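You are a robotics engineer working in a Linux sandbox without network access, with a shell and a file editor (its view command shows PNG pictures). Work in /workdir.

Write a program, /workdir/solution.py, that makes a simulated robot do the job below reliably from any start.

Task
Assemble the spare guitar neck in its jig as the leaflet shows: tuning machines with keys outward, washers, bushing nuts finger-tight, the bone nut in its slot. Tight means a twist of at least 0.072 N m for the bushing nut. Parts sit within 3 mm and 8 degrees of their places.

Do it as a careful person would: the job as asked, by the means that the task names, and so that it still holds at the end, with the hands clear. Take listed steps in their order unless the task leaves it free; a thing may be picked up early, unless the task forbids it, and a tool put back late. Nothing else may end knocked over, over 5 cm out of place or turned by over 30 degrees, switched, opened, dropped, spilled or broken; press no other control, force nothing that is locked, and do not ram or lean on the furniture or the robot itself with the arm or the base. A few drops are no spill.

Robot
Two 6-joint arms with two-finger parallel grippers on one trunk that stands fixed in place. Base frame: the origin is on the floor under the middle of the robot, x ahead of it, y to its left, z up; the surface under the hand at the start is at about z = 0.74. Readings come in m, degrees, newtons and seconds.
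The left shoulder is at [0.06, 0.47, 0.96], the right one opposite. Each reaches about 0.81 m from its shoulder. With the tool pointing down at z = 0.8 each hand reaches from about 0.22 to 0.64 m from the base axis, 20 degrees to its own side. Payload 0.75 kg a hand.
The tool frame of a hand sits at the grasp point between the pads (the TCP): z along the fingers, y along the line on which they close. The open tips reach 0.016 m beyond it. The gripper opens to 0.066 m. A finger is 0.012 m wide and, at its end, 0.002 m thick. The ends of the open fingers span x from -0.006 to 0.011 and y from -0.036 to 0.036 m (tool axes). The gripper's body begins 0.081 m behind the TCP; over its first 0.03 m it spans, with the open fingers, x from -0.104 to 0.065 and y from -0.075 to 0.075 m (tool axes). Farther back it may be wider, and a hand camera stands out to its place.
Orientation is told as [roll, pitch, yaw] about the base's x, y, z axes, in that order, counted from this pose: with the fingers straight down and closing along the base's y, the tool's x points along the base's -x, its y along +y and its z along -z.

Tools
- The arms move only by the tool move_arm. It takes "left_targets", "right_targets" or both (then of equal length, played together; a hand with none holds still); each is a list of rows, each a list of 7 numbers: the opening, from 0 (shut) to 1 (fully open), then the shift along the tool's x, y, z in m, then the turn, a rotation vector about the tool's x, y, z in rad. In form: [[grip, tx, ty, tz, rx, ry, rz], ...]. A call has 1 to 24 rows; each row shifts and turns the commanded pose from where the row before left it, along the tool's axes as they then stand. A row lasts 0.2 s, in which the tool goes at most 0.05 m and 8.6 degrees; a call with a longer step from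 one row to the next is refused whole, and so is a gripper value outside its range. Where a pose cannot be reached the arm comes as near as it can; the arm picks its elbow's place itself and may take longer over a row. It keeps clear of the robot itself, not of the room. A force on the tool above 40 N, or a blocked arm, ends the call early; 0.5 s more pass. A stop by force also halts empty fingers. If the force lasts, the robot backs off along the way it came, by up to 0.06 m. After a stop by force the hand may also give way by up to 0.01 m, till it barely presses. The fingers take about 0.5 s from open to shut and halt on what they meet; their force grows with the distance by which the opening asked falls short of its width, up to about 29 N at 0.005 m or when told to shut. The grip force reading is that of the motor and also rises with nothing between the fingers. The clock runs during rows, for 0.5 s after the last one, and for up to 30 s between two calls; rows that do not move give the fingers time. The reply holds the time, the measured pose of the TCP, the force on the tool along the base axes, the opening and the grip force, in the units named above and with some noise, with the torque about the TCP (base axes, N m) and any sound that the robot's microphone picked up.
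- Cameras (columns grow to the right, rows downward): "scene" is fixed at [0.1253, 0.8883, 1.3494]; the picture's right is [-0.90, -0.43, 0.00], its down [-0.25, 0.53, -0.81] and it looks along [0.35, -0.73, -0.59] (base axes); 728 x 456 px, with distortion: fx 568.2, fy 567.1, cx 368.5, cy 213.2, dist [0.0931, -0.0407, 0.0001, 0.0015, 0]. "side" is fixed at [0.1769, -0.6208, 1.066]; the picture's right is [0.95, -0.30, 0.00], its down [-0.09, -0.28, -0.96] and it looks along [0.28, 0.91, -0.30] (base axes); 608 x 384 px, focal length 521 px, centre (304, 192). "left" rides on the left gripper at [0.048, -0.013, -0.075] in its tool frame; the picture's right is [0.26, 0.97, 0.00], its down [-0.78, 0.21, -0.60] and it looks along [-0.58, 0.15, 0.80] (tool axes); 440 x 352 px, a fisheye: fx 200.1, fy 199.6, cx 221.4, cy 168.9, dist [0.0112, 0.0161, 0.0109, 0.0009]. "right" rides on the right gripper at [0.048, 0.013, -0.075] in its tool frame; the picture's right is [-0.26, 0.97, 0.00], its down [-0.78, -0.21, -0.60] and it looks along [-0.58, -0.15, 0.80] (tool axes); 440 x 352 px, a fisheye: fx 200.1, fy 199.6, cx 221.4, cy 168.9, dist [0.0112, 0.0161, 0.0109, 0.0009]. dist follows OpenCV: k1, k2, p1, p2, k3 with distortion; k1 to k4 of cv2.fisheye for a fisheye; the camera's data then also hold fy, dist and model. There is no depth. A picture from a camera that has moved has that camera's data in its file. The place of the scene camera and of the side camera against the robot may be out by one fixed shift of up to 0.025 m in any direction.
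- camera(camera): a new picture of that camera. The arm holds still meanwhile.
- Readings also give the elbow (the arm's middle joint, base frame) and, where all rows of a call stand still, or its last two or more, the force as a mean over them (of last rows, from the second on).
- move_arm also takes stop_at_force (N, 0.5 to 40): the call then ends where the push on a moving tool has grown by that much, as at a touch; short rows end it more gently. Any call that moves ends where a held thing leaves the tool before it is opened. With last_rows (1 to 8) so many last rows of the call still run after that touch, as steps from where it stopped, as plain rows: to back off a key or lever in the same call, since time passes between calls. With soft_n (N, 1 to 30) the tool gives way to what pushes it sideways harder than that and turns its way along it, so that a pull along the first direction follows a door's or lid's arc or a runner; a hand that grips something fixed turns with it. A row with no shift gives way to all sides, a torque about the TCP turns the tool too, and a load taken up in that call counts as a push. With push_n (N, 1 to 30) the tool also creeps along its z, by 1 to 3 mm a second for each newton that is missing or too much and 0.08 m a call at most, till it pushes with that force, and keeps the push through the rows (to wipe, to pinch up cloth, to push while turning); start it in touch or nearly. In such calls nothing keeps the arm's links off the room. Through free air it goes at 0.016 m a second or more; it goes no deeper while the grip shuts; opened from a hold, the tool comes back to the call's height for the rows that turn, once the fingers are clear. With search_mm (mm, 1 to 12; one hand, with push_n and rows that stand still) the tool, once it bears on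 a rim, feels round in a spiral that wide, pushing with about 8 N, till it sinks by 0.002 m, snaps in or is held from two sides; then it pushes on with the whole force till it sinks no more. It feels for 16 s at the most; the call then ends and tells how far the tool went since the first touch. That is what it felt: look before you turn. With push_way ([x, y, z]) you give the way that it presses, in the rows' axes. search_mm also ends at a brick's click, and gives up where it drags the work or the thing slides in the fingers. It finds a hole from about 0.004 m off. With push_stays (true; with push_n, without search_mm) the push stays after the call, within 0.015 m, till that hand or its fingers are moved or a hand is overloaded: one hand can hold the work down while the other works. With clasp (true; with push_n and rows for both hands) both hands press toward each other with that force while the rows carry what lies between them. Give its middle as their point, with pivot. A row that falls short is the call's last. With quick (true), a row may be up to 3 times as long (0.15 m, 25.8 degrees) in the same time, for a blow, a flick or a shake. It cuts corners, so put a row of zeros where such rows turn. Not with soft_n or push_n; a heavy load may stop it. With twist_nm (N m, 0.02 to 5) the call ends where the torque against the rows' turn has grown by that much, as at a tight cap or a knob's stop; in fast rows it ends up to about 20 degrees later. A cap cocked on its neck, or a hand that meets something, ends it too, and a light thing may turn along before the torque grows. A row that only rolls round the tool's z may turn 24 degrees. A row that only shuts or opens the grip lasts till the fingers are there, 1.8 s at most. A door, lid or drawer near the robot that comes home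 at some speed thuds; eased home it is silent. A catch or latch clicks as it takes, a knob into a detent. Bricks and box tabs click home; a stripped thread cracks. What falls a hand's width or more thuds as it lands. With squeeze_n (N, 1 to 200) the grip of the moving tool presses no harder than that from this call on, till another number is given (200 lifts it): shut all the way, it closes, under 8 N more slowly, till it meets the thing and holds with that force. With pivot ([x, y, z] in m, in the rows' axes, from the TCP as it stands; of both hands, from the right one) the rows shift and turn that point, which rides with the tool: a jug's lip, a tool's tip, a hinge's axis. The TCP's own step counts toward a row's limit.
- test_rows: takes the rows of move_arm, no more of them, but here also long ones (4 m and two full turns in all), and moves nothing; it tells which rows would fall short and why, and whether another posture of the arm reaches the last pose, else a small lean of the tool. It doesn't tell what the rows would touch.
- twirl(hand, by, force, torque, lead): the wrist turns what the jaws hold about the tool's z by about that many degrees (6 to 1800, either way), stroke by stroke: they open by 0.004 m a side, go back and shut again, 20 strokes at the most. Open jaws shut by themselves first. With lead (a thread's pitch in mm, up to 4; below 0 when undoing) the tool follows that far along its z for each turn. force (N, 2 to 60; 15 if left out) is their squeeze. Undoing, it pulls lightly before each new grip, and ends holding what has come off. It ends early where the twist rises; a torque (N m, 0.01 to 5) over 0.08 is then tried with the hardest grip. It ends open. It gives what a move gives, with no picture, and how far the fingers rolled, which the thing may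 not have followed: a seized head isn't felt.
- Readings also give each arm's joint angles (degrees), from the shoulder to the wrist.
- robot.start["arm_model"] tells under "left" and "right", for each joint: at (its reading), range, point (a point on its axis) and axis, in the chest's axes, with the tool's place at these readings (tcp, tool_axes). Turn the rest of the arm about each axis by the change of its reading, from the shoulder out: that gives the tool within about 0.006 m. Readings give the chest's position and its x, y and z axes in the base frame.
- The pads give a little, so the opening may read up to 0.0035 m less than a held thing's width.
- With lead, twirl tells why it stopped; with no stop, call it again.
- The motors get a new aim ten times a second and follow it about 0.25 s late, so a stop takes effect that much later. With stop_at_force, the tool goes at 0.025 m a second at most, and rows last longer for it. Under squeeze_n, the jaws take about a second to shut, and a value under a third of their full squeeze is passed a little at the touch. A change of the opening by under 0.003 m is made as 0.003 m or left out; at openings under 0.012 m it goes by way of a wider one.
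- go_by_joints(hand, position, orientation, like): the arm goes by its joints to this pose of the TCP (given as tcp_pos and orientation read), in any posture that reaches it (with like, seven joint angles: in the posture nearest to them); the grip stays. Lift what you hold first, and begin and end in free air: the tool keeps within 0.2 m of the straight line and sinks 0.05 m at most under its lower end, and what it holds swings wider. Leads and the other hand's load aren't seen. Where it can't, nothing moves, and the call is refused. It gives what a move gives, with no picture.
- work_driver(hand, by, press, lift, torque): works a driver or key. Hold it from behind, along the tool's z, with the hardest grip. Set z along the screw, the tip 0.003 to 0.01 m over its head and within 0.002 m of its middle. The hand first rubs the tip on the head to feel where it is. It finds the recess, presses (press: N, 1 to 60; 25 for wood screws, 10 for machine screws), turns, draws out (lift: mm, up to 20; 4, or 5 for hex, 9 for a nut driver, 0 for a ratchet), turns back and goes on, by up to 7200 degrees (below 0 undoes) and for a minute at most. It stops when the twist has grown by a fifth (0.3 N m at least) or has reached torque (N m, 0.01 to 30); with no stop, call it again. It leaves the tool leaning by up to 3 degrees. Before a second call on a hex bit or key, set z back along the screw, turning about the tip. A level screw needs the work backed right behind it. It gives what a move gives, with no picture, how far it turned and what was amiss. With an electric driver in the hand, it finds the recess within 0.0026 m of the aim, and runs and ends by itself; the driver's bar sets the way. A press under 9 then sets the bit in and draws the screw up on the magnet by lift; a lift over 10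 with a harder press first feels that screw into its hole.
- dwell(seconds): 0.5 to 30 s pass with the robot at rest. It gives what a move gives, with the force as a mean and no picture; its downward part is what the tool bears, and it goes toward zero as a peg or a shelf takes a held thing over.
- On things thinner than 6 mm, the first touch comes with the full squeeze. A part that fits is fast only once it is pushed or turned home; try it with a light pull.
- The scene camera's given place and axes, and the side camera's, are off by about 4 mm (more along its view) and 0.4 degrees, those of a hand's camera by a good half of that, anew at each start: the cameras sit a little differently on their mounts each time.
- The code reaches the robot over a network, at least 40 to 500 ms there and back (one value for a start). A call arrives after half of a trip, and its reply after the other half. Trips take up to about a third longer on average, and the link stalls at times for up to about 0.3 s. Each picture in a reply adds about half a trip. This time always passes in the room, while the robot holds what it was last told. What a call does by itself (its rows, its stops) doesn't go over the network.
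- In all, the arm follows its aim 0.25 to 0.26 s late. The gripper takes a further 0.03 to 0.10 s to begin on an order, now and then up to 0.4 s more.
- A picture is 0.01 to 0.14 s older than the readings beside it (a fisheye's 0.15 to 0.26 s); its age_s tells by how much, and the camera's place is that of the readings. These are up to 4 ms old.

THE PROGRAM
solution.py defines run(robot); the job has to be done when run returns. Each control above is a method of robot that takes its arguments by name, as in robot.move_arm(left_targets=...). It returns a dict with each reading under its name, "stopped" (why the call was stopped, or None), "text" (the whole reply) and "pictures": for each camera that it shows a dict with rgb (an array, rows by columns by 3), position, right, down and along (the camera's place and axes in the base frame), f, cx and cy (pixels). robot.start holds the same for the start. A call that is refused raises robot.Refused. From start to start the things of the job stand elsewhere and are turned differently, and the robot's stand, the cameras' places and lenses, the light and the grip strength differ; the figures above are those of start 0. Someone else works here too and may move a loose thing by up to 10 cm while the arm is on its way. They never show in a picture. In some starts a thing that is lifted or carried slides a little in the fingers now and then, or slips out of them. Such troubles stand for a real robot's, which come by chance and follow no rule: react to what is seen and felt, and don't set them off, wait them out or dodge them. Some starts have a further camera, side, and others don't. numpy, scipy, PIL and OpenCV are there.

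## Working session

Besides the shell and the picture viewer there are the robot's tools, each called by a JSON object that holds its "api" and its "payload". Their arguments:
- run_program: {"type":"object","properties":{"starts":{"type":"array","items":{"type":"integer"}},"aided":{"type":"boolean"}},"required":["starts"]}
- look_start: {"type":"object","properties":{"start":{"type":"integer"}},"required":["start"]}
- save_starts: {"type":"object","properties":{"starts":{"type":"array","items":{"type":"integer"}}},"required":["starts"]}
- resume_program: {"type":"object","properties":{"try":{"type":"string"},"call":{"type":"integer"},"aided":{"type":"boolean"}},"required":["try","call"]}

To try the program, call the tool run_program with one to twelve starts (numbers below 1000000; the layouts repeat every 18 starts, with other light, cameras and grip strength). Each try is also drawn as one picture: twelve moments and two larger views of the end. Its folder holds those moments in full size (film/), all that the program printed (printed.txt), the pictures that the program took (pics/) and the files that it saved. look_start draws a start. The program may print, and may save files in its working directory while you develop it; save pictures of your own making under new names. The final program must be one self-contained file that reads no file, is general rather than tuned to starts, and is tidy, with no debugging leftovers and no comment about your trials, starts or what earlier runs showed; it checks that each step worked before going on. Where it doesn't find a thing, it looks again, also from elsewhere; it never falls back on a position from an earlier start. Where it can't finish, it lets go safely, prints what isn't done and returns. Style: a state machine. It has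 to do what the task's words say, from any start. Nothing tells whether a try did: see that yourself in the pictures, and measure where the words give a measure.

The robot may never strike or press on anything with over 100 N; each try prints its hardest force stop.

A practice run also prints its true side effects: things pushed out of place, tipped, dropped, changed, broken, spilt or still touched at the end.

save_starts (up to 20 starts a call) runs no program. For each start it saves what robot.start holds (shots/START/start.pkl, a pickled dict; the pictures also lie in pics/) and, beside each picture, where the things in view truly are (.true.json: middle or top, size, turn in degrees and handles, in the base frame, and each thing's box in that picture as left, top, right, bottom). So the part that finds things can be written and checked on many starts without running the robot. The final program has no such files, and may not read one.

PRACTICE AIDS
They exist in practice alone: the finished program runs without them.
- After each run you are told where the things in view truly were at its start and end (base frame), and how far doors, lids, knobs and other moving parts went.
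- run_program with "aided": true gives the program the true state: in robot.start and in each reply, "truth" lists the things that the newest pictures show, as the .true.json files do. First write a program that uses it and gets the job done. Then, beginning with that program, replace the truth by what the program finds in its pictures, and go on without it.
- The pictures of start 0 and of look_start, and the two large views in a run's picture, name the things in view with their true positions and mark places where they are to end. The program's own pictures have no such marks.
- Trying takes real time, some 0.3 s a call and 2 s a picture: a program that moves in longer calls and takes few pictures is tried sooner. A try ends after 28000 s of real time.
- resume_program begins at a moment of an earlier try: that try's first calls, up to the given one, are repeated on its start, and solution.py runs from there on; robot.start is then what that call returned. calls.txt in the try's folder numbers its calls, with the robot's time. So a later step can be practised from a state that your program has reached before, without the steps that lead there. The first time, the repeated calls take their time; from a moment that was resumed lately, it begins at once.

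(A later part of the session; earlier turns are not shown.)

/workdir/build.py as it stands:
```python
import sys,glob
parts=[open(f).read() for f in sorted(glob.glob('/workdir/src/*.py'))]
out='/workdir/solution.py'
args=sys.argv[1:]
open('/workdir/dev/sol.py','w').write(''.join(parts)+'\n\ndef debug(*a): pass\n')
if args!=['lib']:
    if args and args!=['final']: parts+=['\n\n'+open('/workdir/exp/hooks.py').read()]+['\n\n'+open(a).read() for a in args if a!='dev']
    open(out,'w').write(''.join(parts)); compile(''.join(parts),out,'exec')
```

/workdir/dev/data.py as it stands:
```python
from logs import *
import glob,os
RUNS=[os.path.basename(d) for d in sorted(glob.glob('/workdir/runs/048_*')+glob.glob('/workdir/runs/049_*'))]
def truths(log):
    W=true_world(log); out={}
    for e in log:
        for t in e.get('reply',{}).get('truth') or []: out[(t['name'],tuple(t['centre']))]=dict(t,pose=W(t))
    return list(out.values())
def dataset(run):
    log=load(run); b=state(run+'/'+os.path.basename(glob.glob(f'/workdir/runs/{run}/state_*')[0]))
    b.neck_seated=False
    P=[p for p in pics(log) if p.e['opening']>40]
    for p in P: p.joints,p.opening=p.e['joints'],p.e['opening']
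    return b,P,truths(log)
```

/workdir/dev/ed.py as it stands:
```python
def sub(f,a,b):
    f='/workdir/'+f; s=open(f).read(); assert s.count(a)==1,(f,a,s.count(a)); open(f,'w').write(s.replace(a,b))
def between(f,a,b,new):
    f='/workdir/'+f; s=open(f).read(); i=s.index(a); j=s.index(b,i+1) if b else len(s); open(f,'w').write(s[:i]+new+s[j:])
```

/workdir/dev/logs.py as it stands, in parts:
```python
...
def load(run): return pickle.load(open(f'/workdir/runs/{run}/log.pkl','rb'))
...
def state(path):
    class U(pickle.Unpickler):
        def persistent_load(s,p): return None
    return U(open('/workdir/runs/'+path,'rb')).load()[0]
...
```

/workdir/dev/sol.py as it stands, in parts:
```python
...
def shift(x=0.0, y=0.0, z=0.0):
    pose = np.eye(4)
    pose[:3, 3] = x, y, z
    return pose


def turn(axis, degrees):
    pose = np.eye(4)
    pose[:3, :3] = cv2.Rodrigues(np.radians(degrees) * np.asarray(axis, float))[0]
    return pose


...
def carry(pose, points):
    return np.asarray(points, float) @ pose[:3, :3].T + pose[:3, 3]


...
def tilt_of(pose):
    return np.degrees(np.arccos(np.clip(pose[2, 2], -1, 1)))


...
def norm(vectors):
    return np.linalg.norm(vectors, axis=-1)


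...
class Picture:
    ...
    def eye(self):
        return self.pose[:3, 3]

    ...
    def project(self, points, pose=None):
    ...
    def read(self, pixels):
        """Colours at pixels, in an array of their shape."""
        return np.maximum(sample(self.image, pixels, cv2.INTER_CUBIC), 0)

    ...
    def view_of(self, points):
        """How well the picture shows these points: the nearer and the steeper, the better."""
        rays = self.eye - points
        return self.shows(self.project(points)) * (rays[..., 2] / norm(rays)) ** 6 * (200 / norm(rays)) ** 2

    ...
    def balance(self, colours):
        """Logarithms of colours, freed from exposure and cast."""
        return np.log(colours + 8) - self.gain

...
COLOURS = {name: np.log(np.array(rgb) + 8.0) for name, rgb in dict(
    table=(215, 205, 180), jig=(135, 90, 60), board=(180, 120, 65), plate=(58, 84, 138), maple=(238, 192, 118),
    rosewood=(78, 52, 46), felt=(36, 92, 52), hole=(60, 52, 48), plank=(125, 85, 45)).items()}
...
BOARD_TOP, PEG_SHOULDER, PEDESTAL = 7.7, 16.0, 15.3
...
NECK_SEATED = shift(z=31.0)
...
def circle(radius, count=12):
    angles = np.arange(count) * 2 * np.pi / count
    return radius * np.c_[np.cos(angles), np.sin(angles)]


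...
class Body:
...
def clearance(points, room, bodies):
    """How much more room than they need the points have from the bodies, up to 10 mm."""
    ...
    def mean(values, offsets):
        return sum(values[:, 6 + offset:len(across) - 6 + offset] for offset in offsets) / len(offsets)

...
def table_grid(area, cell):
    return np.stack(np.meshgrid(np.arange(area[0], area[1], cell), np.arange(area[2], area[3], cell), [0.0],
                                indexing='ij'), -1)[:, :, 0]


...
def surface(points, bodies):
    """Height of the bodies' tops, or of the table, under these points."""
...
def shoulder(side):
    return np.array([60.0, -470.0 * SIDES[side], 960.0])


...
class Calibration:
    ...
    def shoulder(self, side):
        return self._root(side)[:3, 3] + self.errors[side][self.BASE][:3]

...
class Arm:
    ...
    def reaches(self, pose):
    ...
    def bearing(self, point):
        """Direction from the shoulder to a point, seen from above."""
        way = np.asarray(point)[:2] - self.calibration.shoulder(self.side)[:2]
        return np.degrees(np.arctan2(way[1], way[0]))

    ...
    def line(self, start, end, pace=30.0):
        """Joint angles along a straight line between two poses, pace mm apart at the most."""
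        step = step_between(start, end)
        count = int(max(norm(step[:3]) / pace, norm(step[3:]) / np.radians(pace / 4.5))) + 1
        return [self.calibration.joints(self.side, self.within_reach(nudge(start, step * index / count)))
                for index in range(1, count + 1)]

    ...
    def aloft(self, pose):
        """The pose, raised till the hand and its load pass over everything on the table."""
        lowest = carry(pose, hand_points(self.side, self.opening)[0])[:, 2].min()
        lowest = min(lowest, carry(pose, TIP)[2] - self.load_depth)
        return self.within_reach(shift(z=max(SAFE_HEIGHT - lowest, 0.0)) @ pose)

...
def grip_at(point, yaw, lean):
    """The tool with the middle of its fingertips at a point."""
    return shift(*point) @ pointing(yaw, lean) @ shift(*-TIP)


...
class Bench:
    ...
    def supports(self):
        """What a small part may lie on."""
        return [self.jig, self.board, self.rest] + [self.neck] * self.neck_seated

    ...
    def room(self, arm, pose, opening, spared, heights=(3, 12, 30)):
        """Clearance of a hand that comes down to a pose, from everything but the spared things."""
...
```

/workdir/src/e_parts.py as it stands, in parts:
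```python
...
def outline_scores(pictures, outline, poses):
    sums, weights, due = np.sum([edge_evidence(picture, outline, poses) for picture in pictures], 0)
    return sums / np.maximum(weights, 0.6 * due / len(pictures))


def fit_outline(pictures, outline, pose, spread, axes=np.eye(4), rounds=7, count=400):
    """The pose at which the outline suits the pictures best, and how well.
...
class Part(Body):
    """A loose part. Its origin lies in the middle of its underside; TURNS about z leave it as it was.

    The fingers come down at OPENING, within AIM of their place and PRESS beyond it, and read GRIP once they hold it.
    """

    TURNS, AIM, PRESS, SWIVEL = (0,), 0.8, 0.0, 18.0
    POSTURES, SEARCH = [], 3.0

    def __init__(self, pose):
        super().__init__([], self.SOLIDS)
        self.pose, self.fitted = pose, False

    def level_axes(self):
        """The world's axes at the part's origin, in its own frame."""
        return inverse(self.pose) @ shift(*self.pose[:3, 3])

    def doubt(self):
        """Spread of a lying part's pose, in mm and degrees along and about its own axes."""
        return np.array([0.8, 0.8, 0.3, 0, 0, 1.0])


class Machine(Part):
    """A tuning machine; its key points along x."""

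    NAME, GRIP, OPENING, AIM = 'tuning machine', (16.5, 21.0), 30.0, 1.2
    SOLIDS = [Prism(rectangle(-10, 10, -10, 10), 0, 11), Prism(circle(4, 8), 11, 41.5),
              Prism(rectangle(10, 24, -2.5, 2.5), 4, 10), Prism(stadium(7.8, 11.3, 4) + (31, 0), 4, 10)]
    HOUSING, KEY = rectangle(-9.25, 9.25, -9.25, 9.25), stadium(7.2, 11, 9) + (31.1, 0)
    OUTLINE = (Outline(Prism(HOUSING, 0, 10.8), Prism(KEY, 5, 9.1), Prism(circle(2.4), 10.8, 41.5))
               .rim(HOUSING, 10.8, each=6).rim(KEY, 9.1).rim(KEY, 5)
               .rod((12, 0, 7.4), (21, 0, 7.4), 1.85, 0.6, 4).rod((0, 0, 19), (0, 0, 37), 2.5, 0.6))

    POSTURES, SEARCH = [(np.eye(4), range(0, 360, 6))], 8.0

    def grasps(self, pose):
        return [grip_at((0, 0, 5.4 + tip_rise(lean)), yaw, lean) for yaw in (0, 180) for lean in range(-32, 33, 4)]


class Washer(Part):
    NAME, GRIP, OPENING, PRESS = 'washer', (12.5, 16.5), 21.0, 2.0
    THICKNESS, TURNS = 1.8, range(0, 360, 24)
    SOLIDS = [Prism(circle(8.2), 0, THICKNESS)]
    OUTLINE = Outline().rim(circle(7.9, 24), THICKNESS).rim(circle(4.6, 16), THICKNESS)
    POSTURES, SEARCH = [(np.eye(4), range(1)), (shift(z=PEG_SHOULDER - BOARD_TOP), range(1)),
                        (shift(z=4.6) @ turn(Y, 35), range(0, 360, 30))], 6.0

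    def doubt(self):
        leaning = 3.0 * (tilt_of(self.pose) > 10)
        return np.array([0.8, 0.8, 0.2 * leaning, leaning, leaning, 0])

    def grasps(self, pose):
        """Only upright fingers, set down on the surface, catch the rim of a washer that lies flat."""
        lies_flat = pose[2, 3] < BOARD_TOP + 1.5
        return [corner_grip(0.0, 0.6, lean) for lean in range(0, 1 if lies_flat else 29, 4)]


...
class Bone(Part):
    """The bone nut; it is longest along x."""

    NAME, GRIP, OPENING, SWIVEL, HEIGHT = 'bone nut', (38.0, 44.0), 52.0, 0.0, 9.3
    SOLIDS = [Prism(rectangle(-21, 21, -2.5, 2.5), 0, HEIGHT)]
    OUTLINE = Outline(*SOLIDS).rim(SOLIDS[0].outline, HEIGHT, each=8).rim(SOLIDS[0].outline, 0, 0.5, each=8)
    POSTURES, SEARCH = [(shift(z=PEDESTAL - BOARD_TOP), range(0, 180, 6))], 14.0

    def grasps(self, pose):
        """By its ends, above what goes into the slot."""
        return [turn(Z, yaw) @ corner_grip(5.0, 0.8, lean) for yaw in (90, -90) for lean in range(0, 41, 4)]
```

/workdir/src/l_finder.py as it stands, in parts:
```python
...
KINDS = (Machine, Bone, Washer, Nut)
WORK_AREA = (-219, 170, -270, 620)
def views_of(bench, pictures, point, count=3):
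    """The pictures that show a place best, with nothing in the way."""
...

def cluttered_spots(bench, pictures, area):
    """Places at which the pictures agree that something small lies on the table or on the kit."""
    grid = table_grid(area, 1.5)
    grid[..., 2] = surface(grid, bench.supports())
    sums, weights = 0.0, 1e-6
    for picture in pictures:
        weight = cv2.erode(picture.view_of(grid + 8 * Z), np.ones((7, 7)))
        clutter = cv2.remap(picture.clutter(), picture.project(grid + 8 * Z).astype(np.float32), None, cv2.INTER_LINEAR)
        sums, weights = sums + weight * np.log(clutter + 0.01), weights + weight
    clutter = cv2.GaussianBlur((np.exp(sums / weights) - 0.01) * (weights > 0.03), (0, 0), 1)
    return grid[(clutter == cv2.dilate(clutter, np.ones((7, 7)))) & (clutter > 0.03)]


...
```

View /workdir/tmp/v.png

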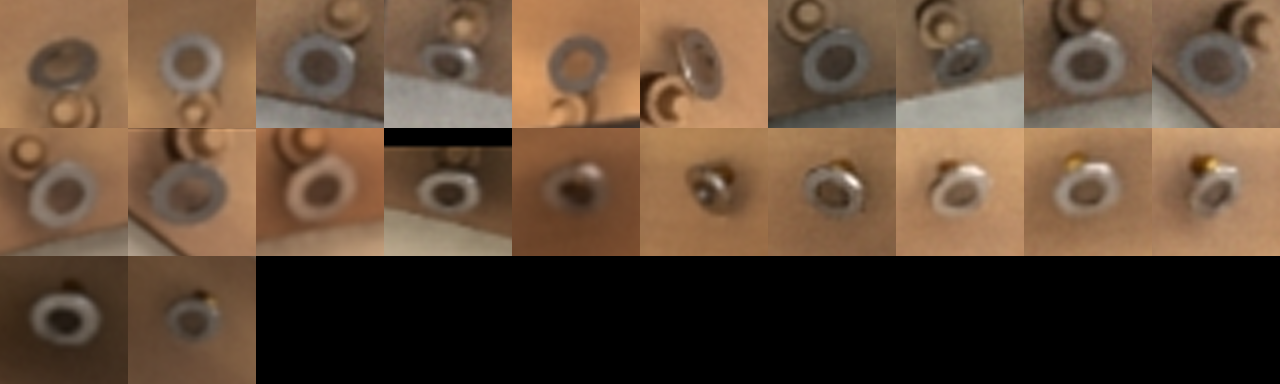

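```bash
cd /workdir && cat > tmp/e.py <<'EOF'
from ed import *
between('src/l_finder.py','def cluttered_spots(',None,'''def cluttered_tiles(bench, pictures, area):
    """Groups of places at which the pictures agree that something small lies on the table or on the kit."""
    grid = table_grid(area, 1.5)
    grid[..., 2] = surface(grid, bench.supports())
    sums, weights = 0.0, 1e-6
    for picture in pictures:
        weight = cv2.erode(picture.view_of(grid + 8 * Z), np.ones((7, 7)))
        clutter = cv2.remap(picture.clutter(), picture.project(grid + 8 * Z).astype(np.float32), None, cv2.INTER_LINEAR)
        sums, weights = sums + weight * np.log(clutter + 0.01), weights + weight
    cluttered = (weights > 0.03) & (np.exp(sums / weights) > 0.037)
    for row, column in itertools.product(*(range(0, size, 10) for size in cluttered.shape)):
        tile = np.s_[row:row + 10, column:column + 10]
        if cluttered[tile].sum() > 5:
            yield grid[tile][cluttered[tile]]


def recognise(views, kind, places):
    """For each posture of a kind, the part that suits the views best at or near one of these places."""
    places = places[np.argsort(norm(places - places.mean(0)))]
    for posture, yaws in kind.POSTURES:
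        best = (-1.0, None)
        for yaw in yaws:
            poses = np.tile(turn(Z, yaw) @ posture, (len(places), 1, 1))
            poses[:, :3, 3] += places
            scores = outline_scores(views[:2] if len(yaws) > 20 else views, kind.OUTLINE, poses)
            best = max(best, (scores.max(), poses[scores.argmax()]), key=lambda entry: entry[0])
        if best[0] > 0.55 * kind.SURE:
            part = kind(best[1])
            part.pose, part.score = fit_outline(views, kind.OUTLINE, part.pose, (0.8, 0.8, 0, 0, 0, yaws.step / 2),
                                                part.level_axes(), 5, 60)
            yield part
''')
sub('src/e_parts.py',"POSTURES, SEARCH = [], 3.0","POSTURES, SURE = [], 0.8")
sub('src/e_parts.py',"POSTURES, SEARCH = [(np.eye(4), range(0, 360, 6))], 8.0","POSTURES, SURE = [(np.eye(4), range(0, 360, 6))], 0.62")
sub('src/e_parts.py',"POSTURES, SEARCH = [(np.eye(4), range(1))","POSTURES = [(np.eye(4), range(1))")
sub('src/e_parts.py',"range(0, 360, 30))], 6.0","range(0, 360, 30))]")
sub('src/e_parts.py',"POSTURES, SEARCH = [(shift(z=PEDESTAL - BOARD_TOP), range(0, 180, 6))], 14.0","POSTURES = [(shift(z=PEDESTAL - BOARD_TOP), range(0, 180, 6))]")
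EOF
dev/py tmp/e.py; python3 build.py lib; cat > tmp/f.py <<'EOF'
from data import *
import time,multiprocessing as mp
cv2.setNumThreads(1)
CUE={'tuning machine':[(31,0,9.1),(31,5,9.1),(31,-5,9.1)],'bone nut':[(-14,0,9.3),(0,0,9.3),(14,0,9.3)],'washer':[(*q,1.8) for q in circle(6.2,8)]}
def cue(p,V):
    pts=carry(p.pose,CUE[p.NAME]) if p.NAME in CUE else carry(p.pose,[(0,0,6)])+6*Z
    return np.mean([v.balance(v.read(v.project(pts))).mean(0) for v in V],0)-COLOURS['table']
def job(r):
    b,P,T=dataset(r); t0=time.time()
    spots=list(cluttered_tiles(b,P,WORK_AREA)); out=[]
    for s in spots:
        V=views_of(b,P,s.mean(0)+8*Z)
        if V: out+=[(p.score,p.NAME,p.pose,cue(p,V)) for k in KINDS for p in recognise(V,k,s)]
    print(r,len(spots),len(out),round(time.time()-t0),flush=True)
    pickle.dump((out,T),open(f'tmp/det_{r}.pkl','wb'))
if __name__=='__main__':
    with mp.Pool(2) as p: p.map(job,sys.argv[1:] or RUNS,1)
EOF
cat > tmp/g.py <<'EOF'
from data import *
K={k.NAME:k for k in KINDS}; N={'bone nut':1}
MID={'tuning machine':(14.2,0,20),'bone nut':(0,0,4.6),'washer':(0,0,.9),'bushing nut':(0,0,6)}
C={n:([],[]) for n in K}
for r in RUNS:
    out,T=pickle.load(open(f'tmp/det_{r}.pkl','rb')); b=state(r+'/'+os.path.basename(glob.glob(f'/workdir/runs/{r}/state_*')[0]))
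    keep=[]; line={n:[] for n in K}
    for sc,n,pose,v in sorted(out,key=lambda o:-o[0]-2*(o[1]=='tuning machine' and o[0]>.7)):
        if sc<.62: continue
        p=K[n](pose); pts=carry(pose,p.OUTLINE.points)
        if any(norm((carry(pose,MID[n])-carry(k.pose,MID[k.NAME]))[:2])<8 for k in keep): continue
        c=clearance(pts,0,keep+[b.jig,b.board,b.rest,b.neck])
        if c<-.8: continue
        keep.append(p); m=carry(pose,MID[n])
        d=min([(norm(t['pose'][:3,3]-m),t['tilt']) for t in T if t['name']==n]+[(99,0)])
        good=d[0]<2.5 and abs(d[1]-tilt_of(pose))<10
        C[n][0 if good or n=='bushing nut' and sc>.86 else 1].append(np.r_[v.mean(),v[0]-v[2]])
        if len(line[n])<N.get(n,6)+1: line[n].append('%.2f'%sc+('^' if tilt_of(pose)>90 else '/' if tilt_of(pose)>9 else '')+('' if good or n=='bushing nut' and sc>1.05 else '(%d,%d,%d)'%tuple(m)))
    print(r[4:],*['| '+n[:2]+' '+' '.join(v[-3:] if n!='bushing nut' else v[-4:])+' #%d'%len(v) for n,v in line.items()])
for n,(a,c) in C.items(): print(n,'true',np.percentile(a,[0,10,50,90,100],0).T.ravel(),'\n     false',np.percentile(c,[0,10,50,90,100],0).T.ravel() if c else '')
EOF
OMP_NUM_THREADS=1 OPENBLAS_NUM_THREADS=1 timeout 570 dev/py tmp/f.py | tr '\n' ';'; echo; dev/py tmp/g.py
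```

```text
048_start11 409 275 66;048_start23 448 283 75;048_start3 354 261 58;048_start7 415 251 66;049_start116 402 244 65;049_start154 425 285 67;049_start174 396 244 67;049_start193 413 288 67;049_start212 376 218 57;049_start231 402 275 58;049_start269 379 244 53;049_start56 491 289 75;049_start76 441 238 65;049_start96 393 284 59;
start11 | tu 1.00 0.98 0.94 #6 | bo 1.24 0.78(35,557,54) #2 | wa 1.93 1.70 1.21/(33,568,15) #7 | bu 1.23 0.99^(-107,201,5) 0.98^ 0.83^(29,92,15) #7
start23 | tu 1.05 1.00 0.96 #6 | bo 1.22 0.71(-122,-77,19) #2 | wa 1.66 1.59 1.23/(112,101,11) #7 | bu 1.69 1.62 1.38 1.34 #5
start3 | tu 1.07 1.00 0.95 #6 | bo 1.26 0.71(-122,-77,19) #2 | wa 1.46 1.06/ 0.73(-33,90,10) #7 | bu 1.32 1.31 1.25 0.79^(29,91,15) #7
start7 | tu 0.99 0.93 0.89 #6 | bo 1.27 0.77(-123,-77,19) #2 | wa 1.65 1.28/(33,568,15) 1.17/ #7 | bu 1.27 1.19 0.68^(-35,89,16) 0.66^(29,91,15) #7
start116 | tu 0.92 0.82 0.81 #6 | bo 1.19 0.90(90,507,12) #2 | wa 1.56 1.54 1.24/(34,568,15) #7 | bu 1.32 1.29 1.24 0.75^(-36,91,16) #7
start154 | tu 1.05 1.04 0.99 #6 | bo 1.26 0.83(90,506,12) #2 | wa 1.84 1.64 1.00/(33,567,15) #7 | bu 1.30 1.25 1.22 0.67(29,92,15) #7
start174 | tu 0.90 0.88 0.86(-169,574,20) #6 | bo 1.21 0.74(86,110,12) #2 | wa 1.44 1.42/(34,569,15) 1.00/ #7 | bu 1.36 1.18^ 1.07 0.75(29,91,15) #7
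start193 | tu 1.03 0.97 0.88 #6 | bo 1.22 0.83(31,512,54) #2 | wa 1.78 1.30/(33,569,15) 1.23/(110,97,11) #7 | bu 1.16 1.15^ 0.88^ 0.71^(-36,91,15) #7
start212 | tu 1.06 1.05 0.88 #6 | bo 1.25(-23,504,22) 1.21 #2 | wa 1.46 1.09/ 0.67(-33,90,10) #7 | bu 1.38 1.18^ 1.05 0.69(29,92,15) #6
start231 | tu 1.09 1.05 0.98 #6 | bo 1.24 0.76(35,556,54) #2 | wa 1.66 1.38/(34,569,15) 1.14/ #7 | bu 1.30 1.26 1.24 0.72(29,92,15) #7
start269 | tu 0.96 0.83 0.77 #6 | bo 1.18 0.67(-115,-52,19) #2 | wa 1.16/ 0.82/ 0.76/(75,65,5) #7 | bu 1.37 1.33 1.21 0.77^(29,91,16) #7
start56 | tu 0.98 0.94 0.91 #6 | bo 1.29 0.86(91,107,12) #2 | wa 1.63 1.61 1.32/(111,101,11) #7 | bu 1.30 1.25 1.22 0.77(29,91,15) #7
start76 | tu 0.95 0.94 0.91 #6 | bo 1.28 0.88(31,511,54) #2 | wa 1.25/(33,568,15) 1.11/ 1.03/ #7 | bu 1.64 1.24 1.24 1.21^ #6
start96 | tu 1.09 0.92 0.91 #6 | bo 1.23 0.67(-32,512,54) #2 | wa 1.63 1.24/(33,567,15) 1.19/ #7 | bu 1.08 1.08 0.87(88,249,6) 0.72^(29,92,15) #7
tuning machine true [-0.41 -0.02  0.15  0.23  0.32 -0.13 -0.08 -0.04 -0.01  0.02] 
     false [ 0.06  0.06  0.06  0.06  0.06 -0.04 -0.04 -0.04 -0.04 -0.04]
bone nut true [-0.    0.01  0.09  0.14  0.19 -0.16 -0.13 -0.04 -0.03 -0.02] 
     false [-2.16 -1.26 -0.66 -0.19 -0.1  -0.18 -0.08  0.15  0.42  0.54]
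washer true [-0.73 -0.49  0.07  0.21  0.4  -0.21 -0.13 -0.08  0.03  0.19] 
     false [-1.48 -1.31 -0.69  0.12  0.19 -0.1  -0.04  0.13  0.4   0.54]
bushing nut true [-2.46 -2.11 -1.54 -1.23 -0.74 -0.06  0.06  0.17  0.32  0.56] 
     false [-1.15 -0.54 -0.41 -0.23 -0.16 -0.13 -0.13 -0.09 -0.02  0.04]
```

```bash
cd /workdir; cat > tmp/s.py <<'EOF'
from data import *
for r in('048_start11','049_start193','048_start23'):
    b,P,T=dataset(r); b.neck.pose=NECK_SEATED
    print(r,b.calibration.shoulder('left'),b.calibration.shoulder('right'))
    for arm,spots in((b.left,[(-100,250),(-130,250),(-100,330),(-130,330),(-160,330),(-100,410),(-130,410),(-100,500),(-130,500),(70,340)]),(b.right,[(-130,-160),(-70,-160),(0,-160)])):
        for s in spots:
            ok=[]
            for yaw in range(-180,180,15):
                m=[]
                for lean in(-36,48):
                    t=grip_at((*s,4.5),yaw,lean)
                    m.append(min(b.room(arm,t,20,[]),9) if arm.reaches(t) and arm.reaches(shift(z=40)@t) and arm.reaches(arm.aloft(t)) else -9)
                if min(m)>0: ok.append('%d:%.0f'%(yaw,min(m)))
            print('  ',arm.side,s,round(arm.bearing(s)),*ok)
EOF
dev/py tmp/s.py
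```

```text
048_start11 [-461.56  497.65  222.38] [-456.15 -442.31  220.24]
   left (-100, 250) -34
   left (-130, 250) -37 -105:1
   left (-100, 330) -25
   left (-130, 330) -27 -105:2 -90:4 75:4 90:4
   left (-160, 330) -29 -150:4 -135:4 -120:4 -105:4 -90:4 60:4 75:4 90:4
   left (-100, 410) -14
   left (-130, 410) -15 -105:2 -90:4 -75:4 75:4 90:4 105:3
   left (-100, 500) 0 -90:4
   left (-130, 500) 0 -105:2 -90:4 -75:4 75:4 90:4 105:2
   left (70, 340) -17
   right (-130, -160) 41 -180:4 -90:0 -75:3 -60:3 -45:4 -30:4 -15:4 105:4 120:4 135:4 150:4 165:4
   right (-70, -160) 36 -75:0 -15:4 105:1 120:1 135:1 150:4
   right (0, -160) 32
049_start193 [-397.47  598.4   220.39] [-408.1  -345.94  220.  ]
   left (-100, 250) -50
   left (-130, 250) -52 -105:1
   left (-100, 330) -42
   left (-130, 330) -45 -105:2 75:4
   left (-160, 330) -48 -105:4 60:4 75:4
   left (-100, 410) -32
   left (-130, 410) -35 -105:2 75:4 90:4
   left (-100, 500) -18 -90:4
   left (-130, 500) -20 -105:2 60:4 75:4 90:4 105:2
   left (70, 340) -29
   right (-130, -160) 34 -90:0 -75:3 -60:3 -45:4 -30:4 105:4 120:4 135:4
   right (-70, -160) 29 -75:0 90:0 105:1 120:1 135:1 150:4
   right (0, -160) 24 150:2
048_start23 [-371.49  595.06  218.27] [-352.38 -341.47  217.92]
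   left (-100, 250) -52
   left (-130, 250) -55
   left (-100, 330) -44
   left (-130, 330) -48 75:4
   left (-160, 330) -51
   left (-100, 410) -34
   left (-130, 410) -37 75:4
   left (-100, 500) -19
   left (-130, 500) -21 60:4 75:4 90:4
   left (70, 340) -30
   right (-130, -160) 39 -75:3
   right (-70, -160) 33 -75:0 105:1 120:1 135:1 150:4
   right (0, -160) 27 -30:4 150:2
```

```bash
cd /workdir; ls; wc -l src/*.py exp/*.py dev/*.py
```

```text
build.py
dev
exp
pics
runs
shots
solution.py
src
start0
tmp
   212 src/a_geometry.py
   274 src/b_kit.py
   292 src/c_hand.py
   287 src/d_arm.py
   190 src/e_parts.py
   139 src/f_shop.py
   136 src/g_skills.py
   102 src/h_neck.py
   159 src/i_fasten.py
    56 src/j_bone.py
    83 src/k_survey.py
    51 src/l_finder.py
     7 exp/b1.py
    17 exp/common.py
    37 exp/e1.py
    14 exp/e1b.py
    19 exp/e2.py
    68 exp/hooks.py
    23 exp/l1.py
    46 exp/m1.py
    28 exp/m2.py
    12 exp/m3.py
    39 exp/n1.py
    26 exp/n2.py
    14 exp/n3.py
    26 exp/n4.py
     7 exp/n5.py
    12 exp/nk.py
     9 exp/s1.py
    15 exp/t1.py
    29 exp/u1.py
    17 exp/u2.py
    33 exp/u3.py
    22 exp/u4.py
    23 exp/u5.py
    36 exp/u6.py
    14 exp/u7.py
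    13 exp/u8.py
     8 exp/u9.py
    15 exp/v1.py
    46 exp/w1.py
    11 exp/w2.py
    31 exp/w3.py
    14 exp/wk.py
    41 dev/ba.py
    33 dev/base0.py
    72 dev/base1.py
    46 dev/cam0.py
    14 dev/data.py
     4 dev/ed.py
    38 dev/kfit.py
    34 dev/kin0.py
    40 dev/logs.py
    15 dev/mont.py
    17 dev/plot.py
  1984 dev/sol.py
   147 dev/trk0.py
  5197 total
```

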